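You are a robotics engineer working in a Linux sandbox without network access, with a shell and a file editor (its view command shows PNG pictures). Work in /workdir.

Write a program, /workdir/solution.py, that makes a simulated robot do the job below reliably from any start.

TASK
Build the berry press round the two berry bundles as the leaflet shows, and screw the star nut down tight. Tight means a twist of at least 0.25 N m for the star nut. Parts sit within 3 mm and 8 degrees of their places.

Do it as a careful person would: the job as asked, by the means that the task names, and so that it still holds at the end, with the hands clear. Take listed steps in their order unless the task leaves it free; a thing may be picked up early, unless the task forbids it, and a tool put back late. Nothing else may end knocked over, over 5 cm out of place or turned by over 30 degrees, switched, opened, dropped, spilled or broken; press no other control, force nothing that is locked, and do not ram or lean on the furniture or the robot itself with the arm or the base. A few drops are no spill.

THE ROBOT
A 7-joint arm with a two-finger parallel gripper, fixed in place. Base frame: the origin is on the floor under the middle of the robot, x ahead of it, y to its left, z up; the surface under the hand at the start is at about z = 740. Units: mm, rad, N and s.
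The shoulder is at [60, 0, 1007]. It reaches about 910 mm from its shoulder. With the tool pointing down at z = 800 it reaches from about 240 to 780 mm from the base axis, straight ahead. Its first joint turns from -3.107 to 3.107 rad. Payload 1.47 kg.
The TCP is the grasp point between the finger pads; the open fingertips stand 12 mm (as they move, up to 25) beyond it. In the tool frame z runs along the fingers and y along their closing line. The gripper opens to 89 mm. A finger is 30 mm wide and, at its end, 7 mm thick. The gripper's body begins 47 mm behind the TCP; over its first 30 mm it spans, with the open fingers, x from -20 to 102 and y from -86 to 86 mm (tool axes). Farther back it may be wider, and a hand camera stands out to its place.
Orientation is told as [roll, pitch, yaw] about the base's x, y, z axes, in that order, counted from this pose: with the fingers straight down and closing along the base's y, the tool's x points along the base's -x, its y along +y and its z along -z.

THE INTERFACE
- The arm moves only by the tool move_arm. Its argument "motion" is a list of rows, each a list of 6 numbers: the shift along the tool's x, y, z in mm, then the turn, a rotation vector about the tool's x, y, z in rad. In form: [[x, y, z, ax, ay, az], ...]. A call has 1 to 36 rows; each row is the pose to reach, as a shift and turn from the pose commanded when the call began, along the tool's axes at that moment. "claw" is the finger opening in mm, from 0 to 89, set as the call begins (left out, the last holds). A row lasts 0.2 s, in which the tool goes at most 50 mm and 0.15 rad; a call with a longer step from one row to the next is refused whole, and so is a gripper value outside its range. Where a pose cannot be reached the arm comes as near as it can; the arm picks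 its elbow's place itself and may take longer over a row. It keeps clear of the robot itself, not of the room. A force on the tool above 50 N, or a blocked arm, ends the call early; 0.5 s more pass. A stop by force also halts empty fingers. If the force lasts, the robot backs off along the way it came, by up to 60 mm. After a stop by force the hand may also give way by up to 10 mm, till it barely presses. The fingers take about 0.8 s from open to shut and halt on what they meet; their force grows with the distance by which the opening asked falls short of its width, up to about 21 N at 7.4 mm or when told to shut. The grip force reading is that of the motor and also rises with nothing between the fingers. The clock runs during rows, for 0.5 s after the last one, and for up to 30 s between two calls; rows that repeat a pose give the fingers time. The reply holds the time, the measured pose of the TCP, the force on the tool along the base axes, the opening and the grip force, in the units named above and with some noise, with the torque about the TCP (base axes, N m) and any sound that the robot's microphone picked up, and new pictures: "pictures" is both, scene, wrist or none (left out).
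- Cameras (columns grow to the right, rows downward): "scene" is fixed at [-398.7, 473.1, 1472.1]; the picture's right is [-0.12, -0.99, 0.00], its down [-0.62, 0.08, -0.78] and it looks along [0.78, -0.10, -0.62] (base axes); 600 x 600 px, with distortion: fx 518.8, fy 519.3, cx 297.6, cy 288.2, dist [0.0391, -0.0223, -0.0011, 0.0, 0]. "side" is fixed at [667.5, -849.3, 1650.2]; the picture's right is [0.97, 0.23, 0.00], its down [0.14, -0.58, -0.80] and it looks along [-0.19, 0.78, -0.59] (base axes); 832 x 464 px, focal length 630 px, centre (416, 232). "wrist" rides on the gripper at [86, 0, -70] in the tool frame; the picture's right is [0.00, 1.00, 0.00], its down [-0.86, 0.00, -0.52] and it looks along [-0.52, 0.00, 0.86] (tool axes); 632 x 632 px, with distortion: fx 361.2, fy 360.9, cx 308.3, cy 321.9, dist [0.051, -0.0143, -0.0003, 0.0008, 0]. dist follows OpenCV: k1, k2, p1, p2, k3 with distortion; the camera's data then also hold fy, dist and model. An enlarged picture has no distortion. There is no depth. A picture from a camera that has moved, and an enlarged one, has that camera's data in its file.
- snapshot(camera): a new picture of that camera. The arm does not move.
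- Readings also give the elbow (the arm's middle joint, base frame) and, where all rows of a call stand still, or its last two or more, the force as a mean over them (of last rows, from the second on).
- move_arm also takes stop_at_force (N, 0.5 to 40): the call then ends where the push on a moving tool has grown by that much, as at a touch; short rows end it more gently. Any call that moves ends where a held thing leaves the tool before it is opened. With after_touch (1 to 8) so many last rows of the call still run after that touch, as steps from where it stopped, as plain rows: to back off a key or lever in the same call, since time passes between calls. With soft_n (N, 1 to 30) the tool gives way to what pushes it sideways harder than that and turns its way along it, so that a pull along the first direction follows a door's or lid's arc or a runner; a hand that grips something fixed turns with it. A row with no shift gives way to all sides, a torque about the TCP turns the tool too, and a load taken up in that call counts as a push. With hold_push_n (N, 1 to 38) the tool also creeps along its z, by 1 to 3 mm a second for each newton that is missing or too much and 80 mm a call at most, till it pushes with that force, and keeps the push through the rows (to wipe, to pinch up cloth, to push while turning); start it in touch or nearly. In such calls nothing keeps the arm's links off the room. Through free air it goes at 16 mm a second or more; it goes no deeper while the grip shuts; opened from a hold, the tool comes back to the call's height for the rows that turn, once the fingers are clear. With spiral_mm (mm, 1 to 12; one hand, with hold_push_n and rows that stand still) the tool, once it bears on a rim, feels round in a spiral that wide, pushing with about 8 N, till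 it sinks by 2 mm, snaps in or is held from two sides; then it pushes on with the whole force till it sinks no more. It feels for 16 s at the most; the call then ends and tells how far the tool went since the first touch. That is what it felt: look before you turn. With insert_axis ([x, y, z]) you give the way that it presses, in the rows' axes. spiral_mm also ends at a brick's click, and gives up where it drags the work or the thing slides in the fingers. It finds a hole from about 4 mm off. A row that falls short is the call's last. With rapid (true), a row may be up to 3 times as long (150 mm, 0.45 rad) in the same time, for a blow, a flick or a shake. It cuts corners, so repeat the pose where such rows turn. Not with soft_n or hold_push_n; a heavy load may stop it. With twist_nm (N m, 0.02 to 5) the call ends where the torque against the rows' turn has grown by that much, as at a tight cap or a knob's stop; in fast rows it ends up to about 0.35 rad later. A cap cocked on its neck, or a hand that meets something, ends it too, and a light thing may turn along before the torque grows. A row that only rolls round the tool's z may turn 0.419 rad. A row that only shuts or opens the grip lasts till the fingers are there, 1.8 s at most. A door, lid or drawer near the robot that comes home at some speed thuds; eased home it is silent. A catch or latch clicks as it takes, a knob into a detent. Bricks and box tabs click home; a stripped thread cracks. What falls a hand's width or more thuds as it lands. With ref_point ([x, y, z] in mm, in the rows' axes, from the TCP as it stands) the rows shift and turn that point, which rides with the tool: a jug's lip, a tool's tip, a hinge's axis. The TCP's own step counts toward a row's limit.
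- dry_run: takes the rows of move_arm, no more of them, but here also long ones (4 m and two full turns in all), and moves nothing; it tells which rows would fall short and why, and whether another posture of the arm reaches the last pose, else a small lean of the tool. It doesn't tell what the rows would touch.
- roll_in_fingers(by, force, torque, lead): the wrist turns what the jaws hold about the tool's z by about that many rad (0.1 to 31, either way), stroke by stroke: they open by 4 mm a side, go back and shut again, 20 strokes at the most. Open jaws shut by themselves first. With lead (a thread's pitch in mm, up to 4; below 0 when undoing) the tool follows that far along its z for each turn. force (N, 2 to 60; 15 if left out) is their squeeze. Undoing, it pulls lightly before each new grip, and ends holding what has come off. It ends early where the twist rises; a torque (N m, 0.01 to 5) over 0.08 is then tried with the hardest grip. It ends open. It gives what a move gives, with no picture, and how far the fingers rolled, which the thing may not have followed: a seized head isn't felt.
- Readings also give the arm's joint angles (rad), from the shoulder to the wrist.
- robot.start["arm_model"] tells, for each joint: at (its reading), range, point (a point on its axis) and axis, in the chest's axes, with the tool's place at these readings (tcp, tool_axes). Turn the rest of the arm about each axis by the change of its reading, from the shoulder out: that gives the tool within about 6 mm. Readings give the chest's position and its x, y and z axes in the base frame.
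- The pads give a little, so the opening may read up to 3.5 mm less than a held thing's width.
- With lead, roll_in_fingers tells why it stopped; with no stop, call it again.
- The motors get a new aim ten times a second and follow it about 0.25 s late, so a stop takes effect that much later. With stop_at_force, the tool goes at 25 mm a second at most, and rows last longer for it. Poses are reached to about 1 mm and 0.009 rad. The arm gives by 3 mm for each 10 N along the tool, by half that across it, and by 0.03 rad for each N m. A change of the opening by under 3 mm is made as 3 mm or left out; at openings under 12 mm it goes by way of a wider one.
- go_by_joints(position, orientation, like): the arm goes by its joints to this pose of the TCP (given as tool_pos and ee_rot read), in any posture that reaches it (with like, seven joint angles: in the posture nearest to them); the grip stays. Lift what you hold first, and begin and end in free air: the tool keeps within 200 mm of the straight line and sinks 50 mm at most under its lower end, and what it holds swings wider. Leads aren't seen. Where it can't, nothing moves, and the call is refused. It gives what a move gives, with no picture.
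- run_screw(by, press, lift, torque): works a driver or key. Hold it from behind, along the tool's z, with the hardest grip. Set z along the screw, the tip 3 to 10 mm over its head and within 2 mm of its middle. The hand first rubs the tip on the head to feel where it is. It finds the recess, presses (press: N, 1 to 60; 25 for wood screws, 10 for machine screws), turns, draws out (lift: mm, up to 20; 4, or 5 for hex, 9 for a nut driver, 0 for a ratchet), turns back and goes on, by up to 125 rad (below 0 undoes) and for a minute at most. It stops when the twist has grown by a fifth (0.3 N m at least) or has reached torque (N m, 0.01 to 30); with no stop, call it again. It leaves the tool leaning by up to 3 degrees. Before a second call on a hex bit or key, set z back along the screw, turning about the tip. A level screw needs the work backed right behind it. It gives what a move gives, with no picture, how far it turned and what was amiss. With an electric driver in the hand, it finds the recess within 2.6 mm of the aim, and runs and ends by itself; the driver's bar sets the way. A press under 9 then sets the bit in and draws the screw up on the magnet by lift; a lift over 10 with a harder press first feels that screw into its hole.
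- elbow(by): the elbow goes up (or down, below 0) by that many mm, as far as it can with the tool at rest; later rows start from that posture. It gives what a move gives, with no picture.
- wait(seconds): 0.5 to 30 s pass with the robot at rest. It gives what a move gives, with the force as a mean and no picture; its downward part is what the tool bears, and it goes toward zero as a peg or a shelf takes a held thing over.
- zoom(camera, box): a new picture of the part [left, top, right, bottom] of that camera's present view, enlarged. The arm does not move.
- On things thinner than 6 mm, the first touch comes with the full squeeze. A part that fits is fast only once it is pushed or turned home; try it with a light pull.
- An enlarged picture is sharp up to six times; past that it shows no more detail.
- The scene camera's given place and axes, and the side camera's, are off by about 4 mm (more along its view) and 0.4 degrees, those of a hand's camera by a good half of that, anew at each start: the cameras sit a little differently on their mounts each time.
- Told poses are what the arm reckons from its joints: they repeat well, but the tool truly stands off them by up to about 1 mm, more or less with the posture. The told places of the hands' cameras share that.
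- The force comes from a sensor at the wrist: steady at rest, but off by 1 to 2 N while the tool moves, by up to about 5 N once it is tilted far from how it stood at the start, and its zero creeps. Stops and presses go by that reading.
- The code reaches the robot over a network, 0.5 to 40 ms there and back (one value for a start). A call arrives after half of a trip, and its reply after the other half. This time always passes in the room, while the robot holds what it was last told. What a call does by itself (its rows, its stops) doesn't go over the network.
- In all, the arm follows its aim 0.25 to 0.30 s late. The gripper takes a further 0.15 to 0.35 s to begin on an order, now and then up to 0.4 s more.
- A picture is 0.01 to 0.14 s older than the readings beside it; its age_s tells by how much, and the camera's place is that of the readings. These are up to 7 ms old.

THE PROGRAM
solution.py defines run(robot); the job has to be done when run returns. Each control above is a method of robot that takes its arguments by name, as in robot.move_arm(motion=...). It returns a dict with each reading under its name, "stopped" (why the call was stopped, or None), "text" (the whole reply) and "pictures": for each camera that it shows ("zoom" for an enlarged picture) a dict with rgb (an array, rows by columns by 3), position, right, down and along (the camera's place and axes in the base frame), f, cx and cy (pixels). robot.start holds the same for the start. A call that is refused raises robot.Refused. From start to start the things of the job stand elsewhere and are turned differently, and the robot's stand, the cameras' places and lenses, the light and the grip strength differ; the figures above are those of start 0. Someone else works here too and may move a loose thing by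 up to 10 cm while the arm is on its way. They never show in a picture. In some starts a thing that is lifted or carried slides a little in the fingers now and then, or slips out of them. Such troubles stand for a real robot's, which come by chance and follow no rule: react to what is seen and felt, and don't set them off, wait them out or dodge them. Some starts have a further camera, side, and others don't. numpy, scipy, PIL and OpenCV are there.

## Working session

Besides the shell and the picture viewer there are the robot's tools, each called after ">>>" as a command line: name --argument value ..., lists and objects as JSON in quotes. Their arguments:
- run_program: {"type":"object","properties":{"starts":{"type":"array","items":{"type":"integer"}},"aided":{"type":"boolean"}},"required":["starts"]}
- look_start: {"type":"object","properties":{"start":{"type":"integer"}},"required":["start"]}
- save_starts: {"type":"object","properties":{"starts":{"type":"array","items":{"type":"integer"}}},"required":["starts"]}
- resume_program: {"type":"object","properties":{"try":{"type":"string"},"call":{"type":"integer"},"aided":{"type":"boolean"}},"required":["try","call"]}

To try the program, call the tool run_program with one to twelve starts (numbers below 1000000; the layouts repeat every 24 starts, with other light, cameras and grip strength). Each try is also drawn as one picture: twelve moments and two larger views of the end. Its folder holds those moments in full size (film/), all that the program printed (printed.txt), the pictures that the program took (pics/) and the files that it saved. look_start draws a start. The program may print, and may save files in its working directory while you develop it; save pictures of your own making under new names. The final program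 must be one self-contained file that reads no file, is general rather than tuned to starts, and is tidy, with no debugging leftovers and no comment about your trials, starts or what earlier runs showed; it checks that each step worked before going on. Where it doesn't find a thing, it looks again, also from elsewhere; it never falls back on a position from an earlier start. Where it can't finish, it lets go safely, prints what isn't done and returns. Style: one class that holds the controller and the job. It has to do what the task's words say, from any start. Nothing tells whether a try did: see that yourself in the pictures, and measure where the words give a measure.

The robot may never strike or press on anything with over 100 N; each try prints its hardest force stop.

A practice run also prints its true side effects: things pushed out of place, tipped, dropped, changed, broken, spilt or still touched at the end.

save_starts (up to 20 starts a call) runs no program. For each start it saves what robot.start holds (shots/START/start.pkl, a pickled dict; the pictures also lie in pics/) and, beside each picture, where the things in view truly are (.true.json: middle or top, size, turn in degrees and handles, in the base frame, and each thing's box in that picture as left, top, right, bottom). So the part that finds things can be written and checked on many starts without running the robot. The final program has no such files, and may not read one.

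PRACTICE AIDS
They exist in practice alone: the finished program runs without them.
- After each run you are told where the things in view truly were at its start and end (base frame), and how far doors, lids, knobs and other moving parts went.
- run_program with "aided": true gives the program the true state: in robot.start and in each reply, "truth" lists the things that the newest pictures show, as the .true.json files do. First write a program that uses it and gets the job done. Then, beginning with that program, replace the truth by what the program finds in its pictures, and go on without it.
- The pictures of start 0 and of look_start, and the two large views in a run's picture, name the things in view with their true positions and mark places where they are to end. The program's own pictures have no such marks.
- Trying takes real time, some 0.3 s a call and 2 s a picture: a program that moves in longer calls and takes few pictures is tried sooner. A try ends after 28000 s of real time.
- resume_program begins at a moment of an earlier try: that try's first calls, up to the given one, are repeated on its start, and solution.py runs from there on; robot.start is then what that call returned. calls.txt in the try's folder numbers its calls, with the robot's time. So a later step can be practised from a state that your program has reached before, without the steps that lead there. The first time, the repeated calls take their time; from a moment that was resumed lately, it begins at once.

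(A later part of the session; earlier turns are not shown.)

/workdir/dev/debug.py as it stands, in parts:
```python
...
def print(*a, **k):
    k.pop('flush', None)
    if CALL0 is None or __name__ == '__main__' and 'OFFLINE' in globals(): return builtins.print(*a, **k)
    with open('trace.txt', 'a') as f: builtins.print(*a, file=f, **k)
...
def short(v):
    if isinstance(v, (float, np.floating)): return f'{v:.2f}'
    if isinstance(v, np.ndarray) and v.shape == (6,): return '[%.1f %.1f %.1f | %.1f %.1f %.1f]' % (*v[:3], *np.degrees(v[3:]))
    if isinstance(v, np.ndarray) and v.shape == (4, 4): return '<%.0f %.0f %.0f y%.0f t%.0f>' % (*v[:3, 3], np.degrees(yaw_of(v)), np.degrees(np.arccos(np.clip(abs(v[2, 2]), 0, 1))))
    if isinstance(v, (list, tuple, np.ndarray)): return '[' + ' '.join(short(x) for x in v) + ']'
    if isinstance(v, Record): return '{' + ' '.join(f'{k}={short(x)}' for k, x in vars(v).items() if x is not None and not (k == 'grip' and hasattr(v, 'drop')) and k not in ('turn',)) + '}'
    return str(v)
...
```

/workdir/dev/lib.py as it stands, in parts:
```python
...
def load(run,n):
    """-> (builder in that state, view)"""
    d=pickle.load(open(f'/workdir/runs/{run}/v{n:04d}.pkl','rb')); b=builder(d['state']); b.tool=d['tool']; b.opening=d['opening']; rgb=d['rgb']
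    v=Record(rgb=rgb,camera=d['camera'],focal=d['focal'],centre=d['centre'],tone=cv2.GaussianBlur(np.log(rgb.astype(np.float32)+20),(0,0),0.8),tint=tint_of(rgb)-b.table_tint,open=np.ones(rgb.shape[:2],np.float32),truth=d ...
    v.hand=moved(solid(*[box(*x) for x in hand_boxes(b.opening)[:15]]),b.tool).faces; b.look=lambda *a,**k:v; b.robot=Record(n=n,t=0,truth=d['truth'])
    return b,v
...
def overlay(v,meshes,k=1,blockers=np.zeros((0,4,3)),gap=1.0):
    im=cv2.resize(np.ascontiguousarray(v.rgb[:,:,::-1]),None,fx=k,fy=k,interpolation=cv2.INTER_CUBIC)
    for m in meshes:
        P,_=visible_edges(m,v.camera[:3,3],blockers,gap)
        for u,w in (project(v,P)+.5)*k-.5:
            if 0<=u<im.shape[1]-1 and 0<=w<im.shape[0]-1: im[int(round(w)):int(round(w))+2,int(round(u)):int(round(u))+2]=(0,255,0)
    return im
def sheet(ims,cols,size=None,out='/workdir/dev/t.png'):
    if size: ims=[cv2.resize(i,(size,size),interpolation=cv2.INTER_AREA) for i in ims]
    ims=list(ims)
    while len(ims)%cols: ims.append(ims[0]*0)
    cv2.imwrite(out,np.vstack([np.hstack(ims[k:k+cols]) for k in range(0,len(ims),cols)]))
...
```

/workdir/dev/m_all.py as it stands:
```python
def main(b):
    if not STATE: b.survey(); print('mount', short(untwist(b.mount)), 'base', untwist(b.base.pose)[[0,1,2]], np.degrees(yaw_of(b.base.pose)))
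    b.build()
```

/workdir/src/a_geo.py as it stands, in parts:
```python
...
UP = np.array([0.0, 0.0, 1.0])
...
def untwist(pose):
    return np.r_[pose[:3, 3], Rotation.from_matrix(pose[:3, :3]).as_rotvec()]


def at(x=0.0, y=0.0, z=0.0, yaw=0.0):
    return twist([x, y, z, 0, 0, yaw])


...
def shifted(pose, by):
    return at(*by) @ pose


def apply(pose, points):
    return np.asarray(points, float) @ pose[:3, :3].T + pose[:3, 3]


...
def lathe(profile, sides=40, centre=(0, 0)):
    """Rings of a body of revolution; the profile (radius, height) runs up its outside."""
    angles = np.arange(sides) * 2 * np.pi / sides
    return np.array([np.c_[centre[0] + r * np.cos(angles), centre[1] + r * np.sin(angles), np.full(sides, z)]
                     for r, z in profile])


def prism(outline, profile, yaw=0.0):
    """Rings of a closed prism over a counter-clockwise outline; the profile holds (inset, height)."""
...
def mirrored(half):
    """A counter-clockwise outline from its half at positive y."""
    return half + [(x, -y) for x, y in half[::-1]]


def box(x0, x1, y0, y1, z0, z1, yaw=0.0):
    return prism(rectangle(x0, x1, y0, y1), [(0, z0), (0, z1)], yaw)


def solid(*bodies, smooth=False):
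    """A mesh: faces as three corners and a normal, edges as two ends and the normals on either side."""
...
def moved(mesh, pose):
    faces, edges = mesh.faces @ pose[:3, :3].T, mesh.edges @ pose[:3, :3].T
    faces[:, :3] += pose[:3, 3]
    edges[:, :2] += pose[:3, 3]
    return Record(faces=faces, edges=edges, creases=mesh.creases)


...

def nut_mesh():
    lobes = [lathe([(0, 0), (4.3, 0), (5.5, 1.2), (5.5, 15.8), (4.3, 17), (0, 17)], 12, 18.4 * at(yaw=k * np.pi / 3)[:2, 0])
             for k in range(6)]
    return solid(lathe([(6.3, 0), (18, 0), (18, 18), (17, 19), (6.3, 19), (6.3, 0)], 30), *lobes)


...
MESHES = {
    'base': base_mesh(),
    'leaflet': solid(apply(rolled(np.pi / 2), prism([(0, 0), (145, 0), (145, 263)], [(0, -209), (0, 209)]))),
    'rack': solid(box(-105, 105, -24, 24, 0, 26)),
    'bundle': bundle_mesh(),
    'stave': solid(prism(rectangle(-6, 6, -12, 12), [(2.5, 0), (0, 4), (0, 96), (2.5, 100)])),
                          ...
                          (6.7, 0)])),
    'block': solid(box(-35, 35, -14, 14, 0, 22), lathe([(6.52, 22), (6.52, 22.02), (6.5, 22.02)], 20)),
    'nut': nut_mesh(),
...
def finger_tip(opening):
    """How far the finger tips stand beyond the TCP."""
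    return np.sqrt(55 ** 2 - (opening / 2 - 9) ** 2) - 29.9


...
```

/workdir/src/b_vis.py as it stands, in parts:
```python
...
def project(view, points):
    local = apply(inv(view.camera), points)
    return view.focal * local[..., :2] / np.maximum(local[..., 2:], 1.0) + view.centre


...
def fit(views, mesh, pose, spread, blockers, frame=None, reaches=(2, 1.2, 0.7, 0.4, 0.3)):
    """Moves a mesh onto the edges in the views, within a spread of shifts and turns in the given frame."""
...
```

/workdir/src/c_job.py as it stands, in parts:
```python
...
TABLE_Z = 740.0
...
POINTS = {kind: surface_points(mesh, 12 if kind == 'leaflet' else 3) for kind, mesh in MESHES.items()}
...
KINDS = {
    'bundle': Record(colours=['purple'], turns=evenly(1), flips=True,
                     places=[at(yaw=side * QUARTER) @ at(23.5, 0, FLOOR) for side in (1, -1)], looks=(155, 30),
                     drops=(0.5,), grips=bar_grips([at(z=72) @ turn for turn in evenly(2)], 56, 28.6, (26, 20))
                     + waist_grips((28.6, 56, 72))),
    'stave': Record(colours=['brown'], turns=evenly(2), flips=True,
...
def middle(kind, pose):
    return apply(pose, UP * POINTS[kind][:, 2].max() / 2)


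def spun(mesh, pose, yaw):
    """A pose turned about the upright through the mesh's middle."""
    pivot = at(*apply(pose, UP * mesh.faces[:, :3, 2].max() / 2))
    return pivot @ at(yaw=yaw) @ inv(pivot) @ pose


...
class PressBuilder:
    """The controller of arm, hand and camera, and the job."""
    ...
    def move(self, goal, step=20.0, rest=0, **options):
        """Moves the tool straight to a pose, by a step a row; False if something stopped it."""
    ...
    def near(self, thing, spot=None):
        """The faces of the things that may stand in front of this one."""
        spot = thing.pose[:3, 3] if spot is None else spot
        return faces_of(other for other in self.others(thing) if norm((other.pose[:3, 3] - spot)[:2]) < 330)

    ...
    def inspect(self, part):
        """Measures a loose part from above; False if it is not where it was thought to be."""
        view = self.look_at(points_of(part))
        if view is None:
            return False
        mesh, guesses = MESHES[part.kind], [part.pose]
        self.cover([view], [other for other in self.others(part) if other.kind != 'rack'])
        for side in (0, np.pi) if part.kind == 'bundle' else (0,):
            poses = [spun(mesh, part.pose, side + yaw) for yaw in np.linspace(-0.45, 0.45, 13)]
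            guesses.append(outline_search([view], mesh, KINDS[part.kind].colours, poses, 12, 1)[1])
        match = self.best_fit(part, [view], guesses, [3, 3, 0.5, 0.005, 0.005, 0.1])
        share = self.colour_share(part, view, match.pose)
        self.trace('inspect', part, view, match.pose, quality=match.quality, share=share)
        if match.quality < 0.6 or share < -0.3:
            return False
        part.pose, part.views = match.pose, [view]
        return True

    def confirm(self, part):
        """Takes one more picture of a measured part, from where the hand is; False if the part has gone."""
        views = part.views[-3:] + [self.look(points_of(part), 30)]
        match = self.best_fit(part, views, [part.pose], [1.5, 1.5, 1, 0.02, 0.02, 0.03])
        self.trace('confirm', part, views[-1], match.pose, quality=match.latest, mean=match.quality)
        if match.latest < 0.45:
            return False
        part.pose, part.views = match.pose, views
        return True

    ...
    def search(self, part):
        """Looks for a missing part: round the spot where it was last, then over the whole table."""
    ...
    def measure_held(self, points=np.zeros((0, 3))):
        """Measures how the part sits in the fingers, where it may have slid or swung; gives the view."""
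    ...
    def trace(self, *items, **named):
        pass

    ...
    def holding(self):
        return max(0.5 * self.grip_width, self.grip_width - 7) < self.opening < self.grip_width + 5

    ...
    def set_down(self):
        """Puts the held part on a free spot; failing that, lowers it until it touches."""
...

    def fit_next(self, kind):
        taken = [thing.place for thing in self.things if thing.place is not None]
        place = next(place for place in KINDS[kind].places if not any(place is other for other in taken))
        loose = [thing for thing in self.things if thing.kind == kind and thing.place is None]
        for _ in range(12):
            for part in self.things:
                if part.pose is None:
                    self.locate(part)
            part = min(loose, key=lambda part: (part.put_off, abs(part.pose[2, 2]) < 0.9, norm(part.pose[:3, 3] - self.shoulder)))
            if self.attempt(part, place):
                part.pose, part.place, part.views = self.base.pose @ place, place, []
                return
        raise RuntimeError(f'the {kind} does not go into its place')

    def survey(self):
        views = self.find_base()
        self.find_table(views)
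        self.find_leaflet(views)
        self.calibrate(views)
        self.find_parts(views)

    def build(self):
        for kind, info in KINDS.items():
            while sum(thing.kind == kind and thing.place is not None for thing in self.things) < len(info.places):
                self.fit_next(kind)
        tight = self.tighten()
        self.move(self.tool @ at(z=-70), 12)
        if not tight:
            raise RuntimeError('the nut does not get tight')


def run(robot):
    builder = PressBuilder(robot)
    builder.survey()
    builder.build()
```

View /workdir/runs/015_start4/film.png

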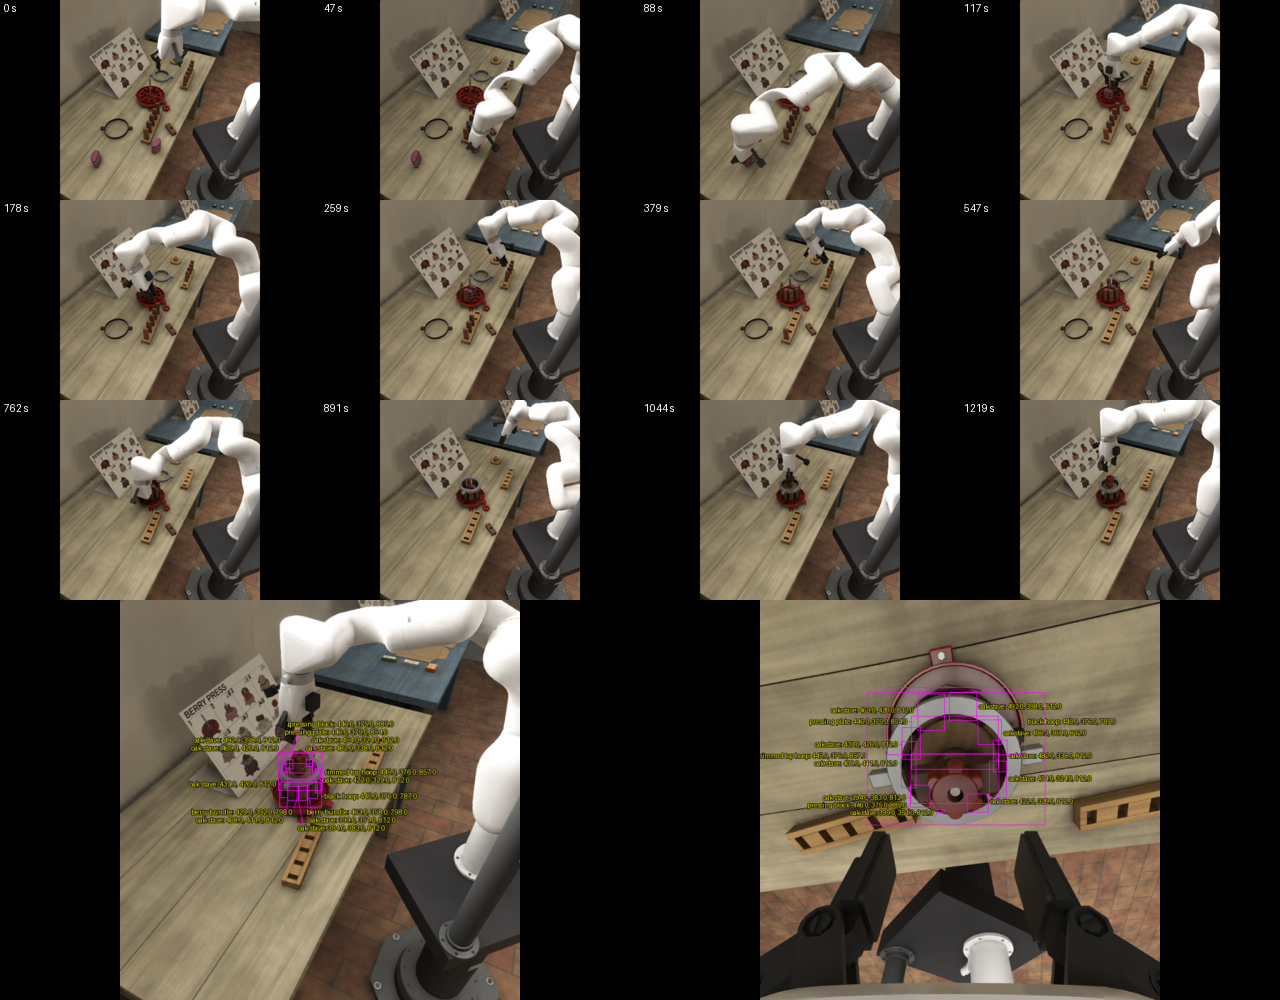

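```bash
cd /workdir && awk '/== .* black hoop/,/== .* top hoop/' runs/015_start4/trace.txt | cut -c1-190; awk '/== .* block/,/== .* nut/' runs/015_start4/trace.txt | cut -c1-210;  awk '/== .* block/,/== .* nut/' runs/015_start1/trace.txt | cut -c1-210
```

```text
== #286 black hoop cpu 185
#290 t572 inspect black hoop quality=0.82 share=0.93 <283 614 739 y72 t0> | err [-0.19 -0.36 -0.64] yaw -0 tilt 0/0
#290 t572 plan black hoop plan=[<17 59 28 y-16 t0> 4.89 None 0.00 8.49]
#293 t578 confirm black hoop quality=0.83 mean=0.85 | err [-0.10 -0.34 -1.12] yaw -0 tilt 0/1
#296 t582 confirm black hoop quality=0.86 mean=0.85 | err [-0.14 -0.34 -1.11] yaw -0 tilt 0/1
#297 t583 gripped black hoop width=4.89 opening=4.80 force=26.50
#300 t588 held black hoop quality=0.83 tried=[0.83 0.85 0.86 0.85] slid=[0.7 -0.3 0.0 | 1.1 -0.3 -0.1] | err [0.22 -0.31 -0.09] yaw -1 tilt 1/1
#302 t593 lowered black hoop left=[-0.19 0.35 -0.48] force=[-0.20 0.10 -1.90]
#306 t597 inspect black hoop quality=0.84 share=0.89 <304 636 739 y91 t0> | err [-0.60 -0.31 -0.59] yaw 1 tilt 0/0
#306 t597 plan black hoop plan=[<32 52 28 y148 t0> 4.89 None 0.00 8.34]
#308 t603 confirm black hoop quality=0.80 mean=0.83 | err [-0.55 -0.22 -0.77] yaw 1 tilt 0/0
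#311 t606 confirm black hoop quality=0.87 mean=0.83 | err [-0.54 -0.26 -0.60] yaw 1 tilt 0/0
#312 t608 gripped black hoop width=4.89 opening=4.80 force=26.80
#315 t611 held black hoop quality=0.83 tried=[0.83 0.57 0.56 0.74] slid=[-1.0 -0.1 -0.6 | -0.7 0.1 -0.3] | err [-0.56 0.19 0.12] yaw -0 tilt 1/1
#317 t616 lowered black hoop left=[1.27 -0.04 -0.20] force=[-0.10 0.20 -1.40]
#321 t620 inspect black hoop quality=0.82 share=0.88 <305 636 740 y-89 t0> | err [-0.48 -0.26 -0.38] yaw 1 tilt 0/0
#321 t620 plan black hoop plan=[<45 41 28 y132 t0> 4.89 None 0.00 7.97]
#323 t628 confirm black hoop quality=0.71 mean=0.75 | err [-0.37 -0.15 -0.38] yaw 1 tilt 0/1
#326 t632 confirm black hoop quality=0.85 mean=0.76 | err [-0.30 -0.13 -0.23] yaw 1 tilt 0/1
#327 t633 gripped black hoop width=4.89 opening=4.40 force=26.70
#330 t637 held black hoop quality=0.89 tried=[0.89 0.73 0.69 0.72] slid=[0.0 0.8 0.5 | -0.6 -0.9 -0.0] | err [-0.02 0.12 -0.40] yaw 0 tilt 1/1
#331 t641 lowered black hoop left=[-0.61 -0.33 -0.02] force=[0.10 -0.30 -1.80]
#335 t647 inspect black hoop quality=0.83 share=0.89 <304 635 739 y90 t0> | err [-0.62 0.23 -0.71] yaw -0 tilt 0/0
#335 t647 plan black hoop plan=[<-17 59 28 y-164 t0> 4.89 None 0.00 8.67]
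#337 t654 confirm black hoop quality=0.80 mean=0.81 | err [-0.43 0.05 -0.86] yaw -0 tilt 0/1
#340 t657 confirm black hoop quality=0.82 mean=0.82 | err [-0.51 0.04 -1.00] yaw -0 tilt 0/1
#341 t658 gripped black hoop width=4.89 opening=4.80 force=26.40
#346 t673 held black hoop quality=0.82 tried=[0.82 0.82 0.82 0.82] slid=[-0.1 -0.0 -0.1 | -0.5 -1.1 0.4] | err [-0.51 -0.49 -0.36] yaw 0 tilt 1/1
#348 t678 lowered black hoop left=[0.19 0.54 0.86] force=[0.30 0.20 -1.60]
#352 t683 inspect black hoop quality=0.83 share=0.77 <306 636 740 y-151 t0> | err [0.00 0.56 -0.42] yaw 0 tilt 0/0
#352 t683 plan black hoop plan=[<-45 41 28 y-132 t0> 4.89 None 0.00 8.02]
#354 t689 confirm black hoop quality=0.85 mean=0.85 | err [-0.17 0.45 -1.00] yaw 0 tilt 0/1
#357 t693 confirm black hoop quality=0.85 mean=0.84 | err [-0.15 0.40 -1.03] yaw 0 tilt 0/1
#358 t694 gripped black hoop width=4.89 opening=4.80 force=26.90
#362 t702 held black hoop quality=0.85 tried=[0.85 0.64 0.66 0.66] slid=[-0.4 -0.2 0.5 | -1.0 -0.1 1.2] | err [-0.71 0.31 -0.67] yaw 1 tilt 1/1
#364 t707 lowered black hoop left=[-0.80 -0.55 0.09] force=[-0.20 0.00 -2.00]
#368 t711 inspect black hoop quality=0.83 share=0.84 <305 635 740 y180 t0> | err [-0.22 0.27 -0.08] yaw -0 tilt 0/0
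#368 t711 plan black hoop plan=[<80 0 27 y-0 t0> 16 base 0.50 5.01]
#371 t718 confirm black hoop quality=0.82 mean=0.83 | err [-0.25 0.09 -0.47] yaw -0 tilt 0/0
#374 t722 confirm black hoop quality=0.79 mean=0.82 | err [-0.25 0.10 -0.44] yaw -0 tilt 0/0
#375 t723 gripped black hoop width=16 opening=16.10 force=27.60
#382 t747 held black hoop quality=0.87 tried=[0.87 0.86 0.83 0.66] slid=[-0.6 0.3 -0.9 | 0.2 3.9 -0.3] | err [-0.07 0.14 -1.65] yaw 0 tilt 3/4
#382 t747 base base quality=0.72 off=[-0.0 0.3 0.1 | -0.0 0.1 -0.3]
#385 t752 held black hoop quality=0.83 tried=[0.83 0.83 0.84 0.86] slid=[-0.1 -0.1 0.5 | -0.1 -0.1 0.0] | err [0.47 0.20 -1.72] yaw 1 tilt 1/0
#385 t752 base base quality=0.71 off=[-0.0 0.1 -0.2 | -0.0 0.1 -0.2]
#387 t762 lowered black hoop left=[-0.21 0.40 0.14] force=[-0.10 -0.10 -1.80]
#390 t764 seated black hoop quality=0.83 off=[-1.7 -0.0 -1.6 | 0.2 0.9 -0.6] | err [1.34 -2.06 -1.66] yaw -1 tilt 0/1
== #390 top hoop cpu 217
== #462 block cpu 240
#466 t931 inspect block quality=0.94 share=0.76 <182 342 740 y11 t0> | err [-0.57 0.47 -0.35] yaw 0 tilt 0/0
#466 t931 plan block plan=[<-0 -1 27 y-90 t10> 70 base 0.50 1.52]
#469 t940 confirm block quality=0.77 mean=0.86 | err [-0.62 0.75 -0.42] yaw 0 tilt 0/2
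#472 t943 confirm block quality=0.70 mean=0.79 | err [-0.64 0.74 -0.26] yaw 0 tilt 0/2
#473 t945 gripped block width=70 opening=69.90 force=27.90
#477 t950 held block quality=0.93 tried=[0.93] slid=[-2.3 0.2 2.2 | -0.2 -1.6 -0.5] | err [-2.06 -1.32 -2.28] yaw 1 tilt 2/2
#477 t950 base base quality=0.72 off=[0.4 -0.2 -0.0 | 0.1 -0.0 -0.0]
  #479 STOP move_arm stopped in row 9: the force on the tool changed by as much as was asked; the commanded pose now lies on the row's line, as far along as the tool got [-0.2, -1.1, -0.2]
#479 t954 lowered block left=[-0.31 -0.36 29.12] force=[-0.20 -1.10 -0.20]
#481 t955 held block quality=0.93 tried=[0.93] slid=[-0.1 0.1 -0.2 | -0.2 -0.3 0.0] | err [-1.93 -2.21 -2.35] yaw 1 tilt 0/0
#481 t955 base base quality=0.73 off=[0.4 -0.1 0.2 | 0.1 -0.0 -0.1]
  #483 STOP move_arm stopped in row 8: the force on the tool changed by as much as was asked; the commanded pose now lies on the row's line, as far along as the tool got [0.3, -0.4, 0.2]
#483 t958 lowered block left=[0.34 0.49 31.17] force=[0.30 -0.40 0.20]
#485 t959 held block quality=0.92 tried=[0.92] slid=[-0.2 -0.0 0.3 | 0.1 0.0 -0.1] | err [-2.12 -1.51 -2.77] yaw 1 tilt 0/0
#485 t959 base base quality=0.73 off=[0.1 0.1 0.6 | 0.1 -0.0 0.2]
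  #487 STOP move_arm stopped in row 9: the force on the tool changed by as much as was asked; the commanded pose now lies on the row's line, as far along as the tool got [-0.1, -0.5, -0.7]
#487 t963 lowered block left=[0.27 -0.18 27.16] force=[-0.10 -0.50 -0.70]
#491 t968 held block quality=0.87 tried=[0.87 0.94 0.94 0.92] slid=[0.8 0.2 1.8 | -0.1 4.1 0.0] | err [-1.13 -1.02 -1.25] yaw 1 tilt 0/4
#493 t972 lowered block left=[0.11 0.22 -0.25] force=[0.20 -0.20 -0.50]
#497 t978 inspect block quality=0.96 share=0.57 <366 577 739 y150 t0> | err [-0.29 -0.24 -0.82] yaw -0 tilt 0/0
#497 t978 plan block plan=[<0 0 24 y-90 t0> 70 base 0.50 0.61]
#499 t983 confirm block quality=0.69 mean=0.83 | err [-0.34 -0.27 -1.25] yaw -0 tilt 0/1
#502 t986 confirm block quality=0.88 mean=0.84 | err [-0.36 -0.57 -0.95] yaw -0 tilt 0/1
#503 t988 gripped block width=70 opening=69.90 force=27.50
#507 t994 held block quality=0.93 tried=[0.93] slid=[-1.7 -0.1 1.2 | 0.3 -0.7 0.0] | err [-2.11 -1.25 -2.17] yaw -0 tilt 1/1
#507 t994 base base quality=0.73 off=[0.4 -0.3 0.1 | 0.0 -0.0 -0.0]
  #509 STOP move_arm stopped in row 9: the force on the tool changed by as much as was asked; the commanded pose now lies on the row's line, as far along as the tool got [0.0, -0.9, -0.3]
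#509 t998 lowered block left=[0.11 0.37 29.48] force=[0.00 -0.90 -0.30]
#511 t999 held block quality=0.94 tried=[0.94] slid=[0.1 0.0 0.2 | 0.0 0.3 0.0] | err [-1.24 -1.46 -2.35] yaw -0 tilt 0/0
#511 t999 base base quality=0.74 off=[0.1 0.0 -0.3 | 0.0 -0.0 -0.3]
  #513 STOP move_arm stopped in row 7: the force on the tool changed by as much as was asked; the commanded pose now lies on the row's line, as far along as the tool got [-0.1, -0.7, 0.1]
#513 t1003 lowered block left=[0.09 -0.57 30.28] force=[-0.10 -0.70 0.10]
#515 t1004 held block quality=0.93 tried=[0.93] slid=[-0.0 -0.0 -0.0 | 0.0 -0.4 0.1] | err [-1.57 -1.33 -2.61] yaw -0 tilt 0/0
#515 t1004 base base quality=0.69 off=[0.3 -0.1 0.0 | 0.0 -0.0 -0.2]
#517 t1010 lowered block left=[0.39 0.36 -0.27] force=[0.40 -0.60 -0.50]
#520 t1013 seated block quality=0.89 off=[-0.4 0.5 -1.8 | 0.5 0.0 0.0] | err [-0.79 -0.53 -1.83] yaw 0 tilt 0/1
== #520 nut cpu 256
== #330 block cpu 185
#332 t678 inspect block quality=0.96 share=0.77 <385 263 740 y49 t0> | err [0.11 0.32 -0.36] yaw -0 tilt 0/0
#332 t678 plan block plan=[<0 0 24 y-90 t0> 70 base 0.50 0.63]
#335 t685 confirm block quality=0.66 mean=0.78 | err [0.02 0.26 0.44] yaw -0 tilt 0/1
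#338 t688 confirm block quality=0.87 mean=0.82 | err [0.09 0.81 -1.25] yaw -0 tilt 0/1
#339 t690 gripped block width=70 opening=69.90 force=27.90
#343 t696 held block quality=0.90 tried=[0.90] slid=[-1.7 0.4 3.1 | -0.0 -0.8 -0.1] | err [-1.34 -2.27 -3.08] yaw -0 tilt 1/1
#343 t696 base base quality=0.61 off=[-0.1 0.0 -0.4 | 0.1 0.0 0.1]
  #345 STOP move_arm stopped in row 9: the force on the tool changed by as much as was asked; the commanded pose now lies on the row's line, as far along as the tool got [0.0, -0.6, 0.1]
#345 t700 lowered block left=[-0.68 -0.44 28.79] force=[0.00 -0.60 0.10]
#347 t701 held block quality=0.92 tried=[0.92] slid=[1.1 0.1 -0.9 | 0.0 0.4 -0.2] | err [-1.47 -1.26 -1.88] yaw 0 tilt 0/0
#347 t701 base base quality=0.62 off=[-0.2 0.0 -0.5 | 0.1 0.0 0.1]
  #349 STOP move_arm stopped in row 8: the force on the tool changed by as much as was asked; the commanded pose now lies on the row's line, as far along as the tool got [0.1, -0.6, 0.1]
#349 t705 lowered block left=[-0.74 -0.71 29.95] force=[0.10 -0.60 0.10]
#351 t706 held block quality=0.92 tried=[0.92] slid=[0.1 -0.0 -0.2 | -0.1 0.0 0.1] | err [-0.41 -1.06 -1.16] yaw 0 tilt 0/0
#351 t706 base base quality=0.62 off=[-0.0 -0.1 -0.2 | 0.0 0.0 0.2]
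#353 t712 lowered block left=[0.08 -0.12 -0.66] force=[0.40 -0.10 -0.20]
#356 t714 seated block quality=0.82 off=[-0.3 1.0 -1.4 | -1.6 -0.1 -0.3] | err [-0.33 -0.12 -1.31] yaw -0 tilt 0/2
== #356 nut cpu 191
```

```bash
cd /workdir && cat > dev/k15.py <<'EOF'
exec(open('/workdir/dev/lib.py').read())
ims=[]
for run,n in (('015_start4',477),('015_start1',343)):
    b,v=load(run,n); p=b.held
    pose=b.tool@b.in_hand
    c=project(v,apply(pose,POINTS['block'])); lo=c.min(0).astype(int)-20; hi=c.max(0).astype(int)+20
    im=overlay(v,[moved(MESHES['block'],pose)],2,v.hand,2.5); lo=np.maximum(lo,0)
    ims.append(cv2.resize(im[2*lo[1]:2*hi[1],2*lo[0]:2*hi[0]],(1000,560)))
sheet(ims,1)
EOF
python dev/k15.py; grep -h "held" runs/01[345]*/trace.txt | python -c "
import sys,re
for l in sys.stdin:
    m=re.search(r'slid=\[(.*?)\]',l)
    if not m: continue
    v=[float(x) for x in m.group(1).replace('|','').split()]
    if abs(v[2])>3 and 'hoop' not in l: print(l.strip()[:170])
" | head -40
```

```text
#139 t259 held stave quality=[0.96 0.96] slid=[4.6 -0.2 -3.1 | 0.6 0.4 0.3] | err [-0.57 -0.48 0.38] yaw 0 tilt 0
#176 t332 held stave quality=[0.95 0.75] slid=[4.5 -0.3 -3.4 | 0.2 0.6 -0.1] | err [0.21 -0.20 -0.04] yaw -0 tilt 0
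#349 t690 held plate quality=[0.82 0.82] slid=[0.3 0.1 3.4 | -0.2 -0.2 -0.0] | err [-0.16 0.31 0.05] yaw -45 tilt 0
#133 t262 held stave quality=[0.85 0.92] slid=[2.5 0.4 -6.1 | 0.2 8.0 -0.1] | err [-1.02 1.84 1.14] yaw -0 tilt 0
#25 t50 held bundle quality=[0.75 0.80] slid=[-3.9 -0.2 3.1 | -0.2 3.3 -0.5] | err [2.12 -2.22 -2.18] yaw 0 tilt 0
#42 t79 held bundle quality=[0.63 0.70] slid=[-6.0 -0.4 6.3 | 0.5 7.7 -0.0] | err [1.82 -3.71 0.85] yaw 1 tilt 2
#45 t86 held bundle quality=[0.63 0.69] slid=[-5.2 -0.1 -3.9 | -0.1 11.0 0.1] | err [1.18 -2.72 6.91] yaw 0 tilt 10
#49 t94 held bundle quality=[0.56 0.70] slid=[11.4 0.5 6.1 | -0.1 -19.3 0.0] | err [0.79 -1.77 -2.18] yaw 1 tilt 18
#26 t50 held bundle quality=0.92 tried=[0.69 0.92] slid=[1.0 -0.3 4.9 | -0.3 -1.4 -0.4] | err [0.14 -0.50 -0.52] yaw 0 tilt 2/2
#343 t696 held block quality=0.90 tried=[0.90] slid=[-1.7 0.4 3.1 | -0.0 -0.8 -0.1] | err [-1.34 -2.27 -3.08] yaw -0 tilt 1/1
#27 t52 held bundle quality=0.90 tried=[0.71 0.90] slid=[0.1 0.2 3.4 | 0.1 -1.0 -0.2] | err [0.23 -0.21 -0.24] yaw 0 tilt 1/1
```

View /workdir/dev/t.png

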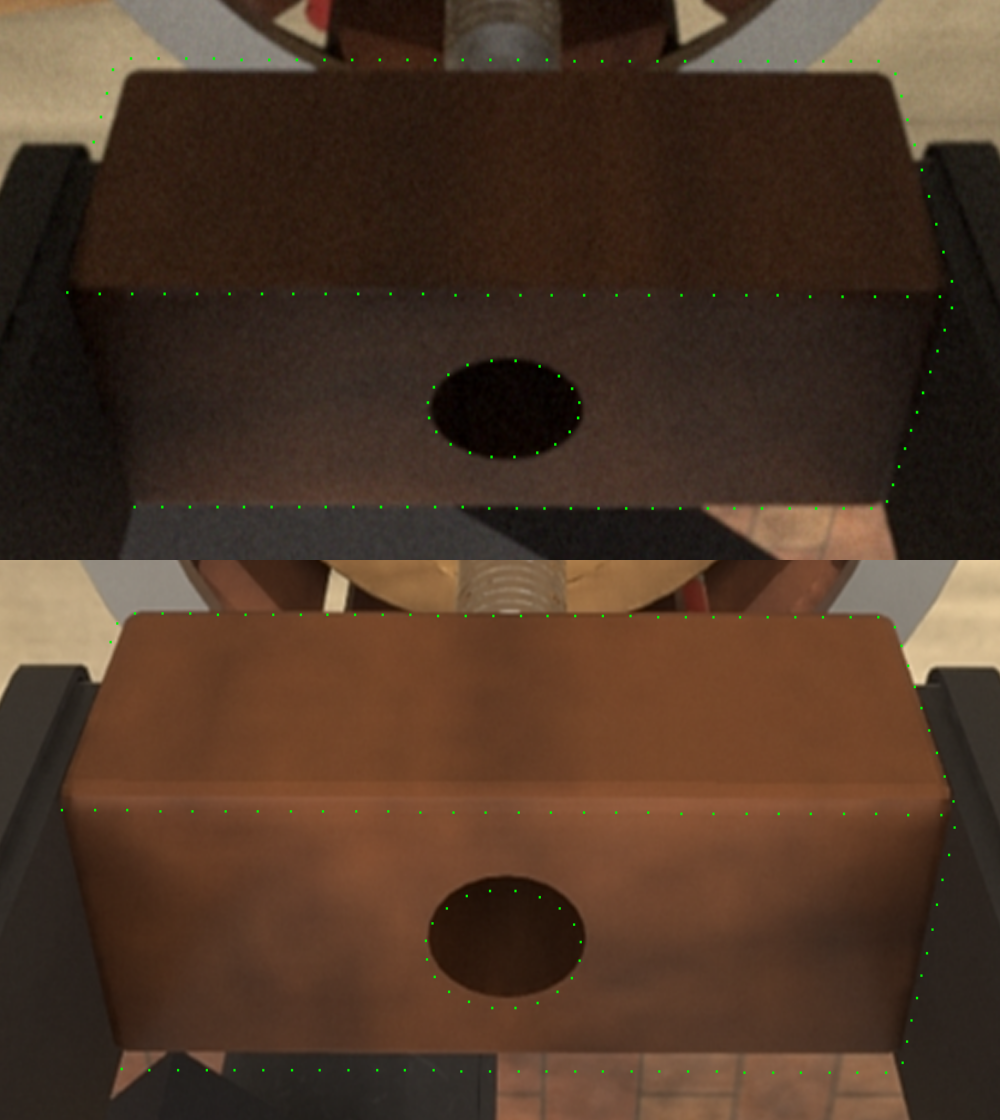

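```bash
cd /workdir && cat > dev/k16.py <<'EOF'
exec(open('/workdir/dev/lib.py').read())
import re
def rounded(r):
    a=np.linspace(0,np.pi/2,5)
    outline=[(sx*(35-r)+r*np.cos(t+k*np.pi/2), sy*(14-r)+r*np.sin(t+k*np.pi/2)) for k,(sx,sy) in enumerate(((1,1),(-1,1),(-1,-1),(1,-1))) for t in a]
    prof=[(0.97*r*(1-np.sin(t)), r-r*np.cos(t)) for t in a]
    return solid(prism(outline,prof+[(i,22-z) for i,z in prof[::-1]]), lathe([(6.52, 22), (6.52, 22.02), (6.5, 22.02)], 20))
cases=[]
for d in sorted(glob.glob('/workdir/runs/01[345]_*')):
    for l in open(d+'/trace.txt'):
        if ' held block' in l: cases.append((d.split('/')[-1],int(l.split()[0][1:]))); break
for run,n in cases:
    b,v=load(run,n); pose=b.tool@b.in_hand; pads=b.tool@at(z=finger_tip(b.opening)-10)
    t=[t for t in v.truth if t['name']=='pressing block'][0]
    print(run,n,round(b.opening),'prior err',middle('block',pose)-t['centre'])
    for r in (1.2,1.5,1.8,2.1):
        m=fit([v],rounded(r),pose,[2,1,2,.02,.06,.02],b.near(b.held),pads)
        print('   ',r,short(m.quality),short(untwist(inv(pads)@m.pose@inv(pose)@pads)),middle('block',m.pose)-t['centre'])
EOF
python dev/k16.py; python - <<'EOF'
import re,glob,numpy as np,collections
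np.set_printoptions(precision=2,suppress=True)
D=collections.defaultdict(list)
for f in glob.glob('/workdir/runs/015*/trace.txt'):
    first=False
    for l in open(f):
        if ' gripped ' in l: first=True; w=re.search(r'width=([\d.]+)',l).group(1)
        if ' held ' in l and first:
            first=False; k=re.search(r'held (.*?) quality',l).group(1)
            D[k,w].append([float(x) for x in re.search(r'slid=\[(.*?)\]',l).group(1).replace('|','').split()])
for k,v in D.items(): print(k,len(v),np.mean(v,0),np.std(v,0))
EOF
```

```text
('bundle', '56') 5 [ 0.22  0.1   2.14 -0.1  -0.58 -0.32] [0.45 0.43 1.9  0.17 0.63 0.12]
('stave', '24') 2 [ 0.15 -0.45  0.3  -0.4   0.4  -0.3 ] [0.25 0.35 0.3  0.   0.1  0.1 ]
('stave', '12') 19 [-0.02  0.21  0.35  0.07  0.03 -0.11] [0.53 0.5  0.97 0.24 0.5  0.22]
('black hoop', '4.89') 6 [ 0.   -0.03  0.07 -0.25 -0.42 -0.  ] [0.62 0.39 0.38 0.7  0.43 0.72]
('black hoop', '16') 2 [-0.05  0.35 -0.25  0.1   1.1  -0.15] [0.55 0.05 0.65 0.1  2.8  0.15]
('top hoop', '15.80') 3 [ 0.3   0.3  -0.37  0.   -0.13  0.07] [0.14 0.51 0.45 0.08 0.09 0.66]
('plate', '34') 2 [ 0.1   0.55 -0.05 -0.05  0.15 -0.1 ] [0.1  0.25 0.15 0.05 0.05 0.  ]
('block', '70') 3 [-1.9   0.17  2.17  0.03 -1.03 -0.2 ] [0.28 0.21 0.78 0.21 0.4  0.22]
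('nut', '43') 2 [ 0.45 -0.35 -0.05 -0.15  0.4  -0.1 ] [0.35 0.65 0.15 0.05 0.3  0.1 ]Traceback (most recent call last):
  File "/workdir/dev/k16.py", line 10, in <module>
    for l in open(d+'/trace.txt'):
             ~~~~^^^^^^^^^^^^^^^^
FileNotFoundError: [Errno 2] No such file or directory: '/workdir/runs/013_start1/trace.txt'
```

```bash
cd /workdir && sed -i "s#01\[345\]_\*#01[45]_*#" dev/k16.py && python dev/k16.py
```

```text
014_start0 384 28 prior err [-0.37  0.28 -2.27]
    1.2 0.96 [0.5 -0.5 -1.2 | 0.1 -0.0 -0.4] [ 0.15  0.43 -1.02]
    1.5 0.96 [0.8 -0.5 -1.5 | 0.1 -0.1 -0.4] [ 0.31  0.28 -0.69]
    1.8 0.96 [1.0 -0.5 -1.8 | 0.1 -0.2 -0.4] [ 0.46  0.13 -0.36]
    2.1 0.96 [1.3 -0.5 -2.0 | 0.1 -0.4 -0.4] [ 0.6  -0.   -0.05]
014_start10 344 28 prior err [ 0.12 -1.65 -1.69]
    1.2 0.96 [-0.5 1.2 -0.9 | -0.0 0.2 0.7] [ 1.23 -0.97 -0.66]
    1.5 0.94 [-0.1 1.3 -1.4 | -0.1 0.2 0.7] [ 0.9  -0.6  -0.32]
    1.8 0.96 [0.2 1.3 -1.7 | -0.1 0.1 0.7] [ 0.63 -0.34 -0.06]
    2.1 0.96 [0.6 1.3 -2.0 | -0.1 0.1 0.7] [ 0.36 -0.06  0.21]
014_start5 390 28 prior err [ 0.29  0.17 -0.43]
    1.2 0.97 [-0.3 -0.3 0.1 | 0.3 -0.1 0.1] [ 0.43 -0.26 -0.45]
    1.5 0.97 [0.0 -0.3 -0.3 | 0.2 -0.1 0.1] [ 0.06 -0.03 -0.18]
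    1.8 0.96 [0.2 -0.3 -0.3 | 0.1 -0.4 0.0] [-0.03 -0.03 -0.17]
    2.1 0.96 [0.5 -0.3 -0.7 | 0.1 -0.4 0.0] [-0.37  0.16  0.08]
015_start1 343 70 prior err [-0.28 -0.62 -0.06]
    1.2 0.96 [0.3 0.3 0.8 | 0.0 -0.3 -0.2] [ 0.13 -0.71 -0.91]
    1.5 0.96 [0.6 0.3 0.5 | -0.0 -0.6 -0.2] [ 0.37 -0.48 -0.59]
    1.8 0.96 [1.0 0.3 0.2 | -0.1 -0.9 -0.2] [ 0.61 -0.24 -0.28]
    2.1 0.96 [1.3 0.3 -0.1 | -0.1 -1.2 -0.1] [ 0.82 -0.03  0.01]
015_start4 477 70 prior err [-0.14  0.88 -0.55]
    1.2 0.96 [-0.9 0.4 0.6 | -0.0 -1.4 -0.2] [-0.73 -0.2  -0.97]
    1.5 0.96 [-0.5 0.4 0.3 | 0.0 -1.6 -0.1] [-0.43  0.08 -0.71]
    1.8 0.95 [-0.1 0.4 -0.1 | 0.1 -1.9 -0.1] [-0.1   0.38 -0.42]
    2.1 0.96 [0.3 0.3 -0.4 | -0.1 -1.8 -0.1] [ 0.15  0.67 -0.2 ]
```

```bash
cd /workdir && awk '/== .* nut/,0' runs/015_start1/trace.txt | cut -c1-250; tail -8 runs/015_start1/calls.txt | cut -c1-300
```

```text
== #356 nut cpu 191
#359 t719 inspect nut quality=0.97 share=0.78 <460 247 740 y14 t0>
#359 t719 plan nut plan=[<0 0 28 y180 t0> 43 base 0.00 1.22]
#362 t723 confirm nut quality=0.88 mean=0.92
#365 t727 confirm nut quality=0.88 mean=0.91
#366 t729 gripped nut width=43 opening=43.20 force=27.80
#370 t738 held nut quality=0.78 tried=[0.78 0.80 0.79 0.72] slid=[0.8 -1.0 -0.2 | -0.2 0.7 -0.2]
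#370 t738 base base quality=0.70 off=[-0.6 0.2 1.5 | 0.0 -0.0 -0.5]
#372 t742 lowered nut left=[-0.42 0.41 0.15] force=[0.30 -0.10 -1.30]
  #373 STOP move_arm stopped in row 11: the force on the tool changed by as much as was asked; the commanded pose now lies on the row's line, as far along as the tool got [1.6, 0.5, -1.8]
#374 t751 turned nut h=164.33 angle=4.80 moment=[0.11 0.29 0.05]
  #375 STOP move_arm stopped in row 9: the force on the tool changed by as much as was asked; the commanded pose now lies on the row's line, as far along as the tool got [1.9, -0.3, -1.5]
#375 t754 pulled nut rise=0.00 force=[1.90 -0.30 -1.50]
#377 t809 rolled  by=12.57 z=189.60 stopped=None
#378 t863 rolled  by=12.57 z=186.60 stopped=None
  #379 STOP roll_in_fingers the twist at the wrist rose to the torque asked for [0.4, -0.1, -0.1]
#379 t911 rolled  by=7.37 z=184.00 stopped=the twist at the wrist rose to the torque asked for
  #380 STOP roll_in_fingers the twist at the wrist rose to the torque asked for [0.5, -0.1, -0.1]
#380 t924 rolled  by=0.00 z=184.00 stopped=the twist at the wrist rose to the torque asked for
374 751.4 s move_arm
375 753.8 s move_arm
376 755.5 s move_arm
377 808.7 s roll_in_fingers
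378 862.9 s roll_in_fingers
379 911.0 s roll_in_fingers
380 923.8 s roll_in_fingers
381 925.6 s move_arm
```

```bash
cd /workdir && python - <<'EOF'
p='src/a_geo.py'; s=open(p).read()
s=s.replace('''def nut_mesh():''','''def block_mesh():
    arc = [(2 * np.cos(a), 2 * np.sin(a)) for a in np.linspace(0, np.pi / 2, 5)]
    outline = mirrored([(33 + c, 12 + s) for c, s in arc] + [(-33 - s, 12 + c) for c, s in arc])
    half = [(0.97 * (2 - s), 2 - c) for c, s in arc]
    hole = lathe([(6.52, 22), (6.52, 22.02), (6.5, 22.02)], 20)
    return solid(prism(outline, half + [(inset, 22 - z) for inset, z in half[::-1]]), hole)


def nut_mesh():''')
s=s.replace("""    'block': solid(box(-35, 35, -14, 14, 0, 22), lathe([(6.52, 22), (6.52, 22.02), (6.5, 22.02)], 20)),""","""    'block': block_mesh(),""")
open(p,'w').write(s)
p='src/c_job.py'; s=open(p).read()
s=s.replace('''def spun(mesh, pose, yaw):''','''def grounded(kind, pose):
    """The pose, raised as far as the part would reach into the table."""
    return shifted(pose, UP * max(0, TABLE_Z - apply(pose, POINTS[kind])[:, 2].min()))


def spun(mesh, pose, yaw):''')
s=s.replace("part.pose, part.views = match.pose, [view]","part.pose, part.views = grounded(part.kind, match.pose), [view]")
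s=s.replace("part.pose, part.views = match.pose, views","part.pose, part.views = grounded(part.kind, match.pose), views")
s=s.replace('''

def run(robot):
    builder = PressBuilder(robot)
    builder.survey()
    builder.build()
''','''
    def give_up(self, reason):
        """Puts down what the hand holds, draws the hand back and tells what is left to do."""
        try:
            if self.held and self.holding():
                self.set_down()
            self.move(shifted(self.tool, 60 * UP), 10, stop_at_force=8)
        except self.robot.Refused as refusal:
            print(f'The hand could not be drawn back: {refusal}')
        missing = [kind for kind, info in KINDS.items() if self.count_placed(kind) < len(info.places)]
        print(f'Not finished: {reason}. Still to do: ' + ''.join(f'{kind}, ' for kind in missing) + 'tightening the nut.')

    def work(self):
        try:
            self.survey()
            self.build()
        except (RuntimeError, self.robot.Refused) as reason:
            self.give_up(reason)
        else:
            print('The press is built and the star nut is tight.')


def run(robot):
    PressBuilder(robot).work()
''')
s=s.replace('''            while sum(thing.kind == kind and thing.place is not None for thing in self.things) < len(info.places):''','''            while self.count_placed(kind) < len(info.places):''')
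s=s.replace('''    def fit_next(self, kind):''','''    def count_placed(self, kind):
        return sum(thing.kind == kind and thing.place is not None for thing in self.things)

    def fit_next(self, kind):''')
open(p,'w').write(s)
EOF
grep -n "grounded" src/c_job.py; python dev/build.py dev/m_all.py && python - <<'EOF'
exec(open('/workdir/dev/lib.py').read())
print(len(MESHES['block'].faces), MESHES['block'].creases.sum(), POINTS['block'].min(0), POINTS['block'].max(0))
for run,n in (('015_start4',477),('015_start1',343)):
    b,v=load(run,n); b.held.views=[]; b.measure_held()
EOF
```

```text
108:def grounded(kind, pose):
566:        part.pose, part.views = grounded(part.kind, match.pose), [view]
576:        part.pose, part.views = grounded(part.kind, match.pose), views
613:        part.pose, part.views = grounded(part.kind, match.pose), views
480 20 [-35. -14.   0.] [35. 14. 22.]
#477 t0 held block quality=0.96 tried=[0.96] slid=[0.2 0.4 -0.4 | 0.0 -1.8 -0.1] | err [0.12 0.59 -0.21] yaw 0 tilt 2/2
#343 t0 held block quality=0.96 tried=[0.96] slid=[1.2 0.3 -0.0 | -0.1 -1.1 -0.2] | err [0.75 -0.09 -0.07] yaw -0 tilt 1/1
```

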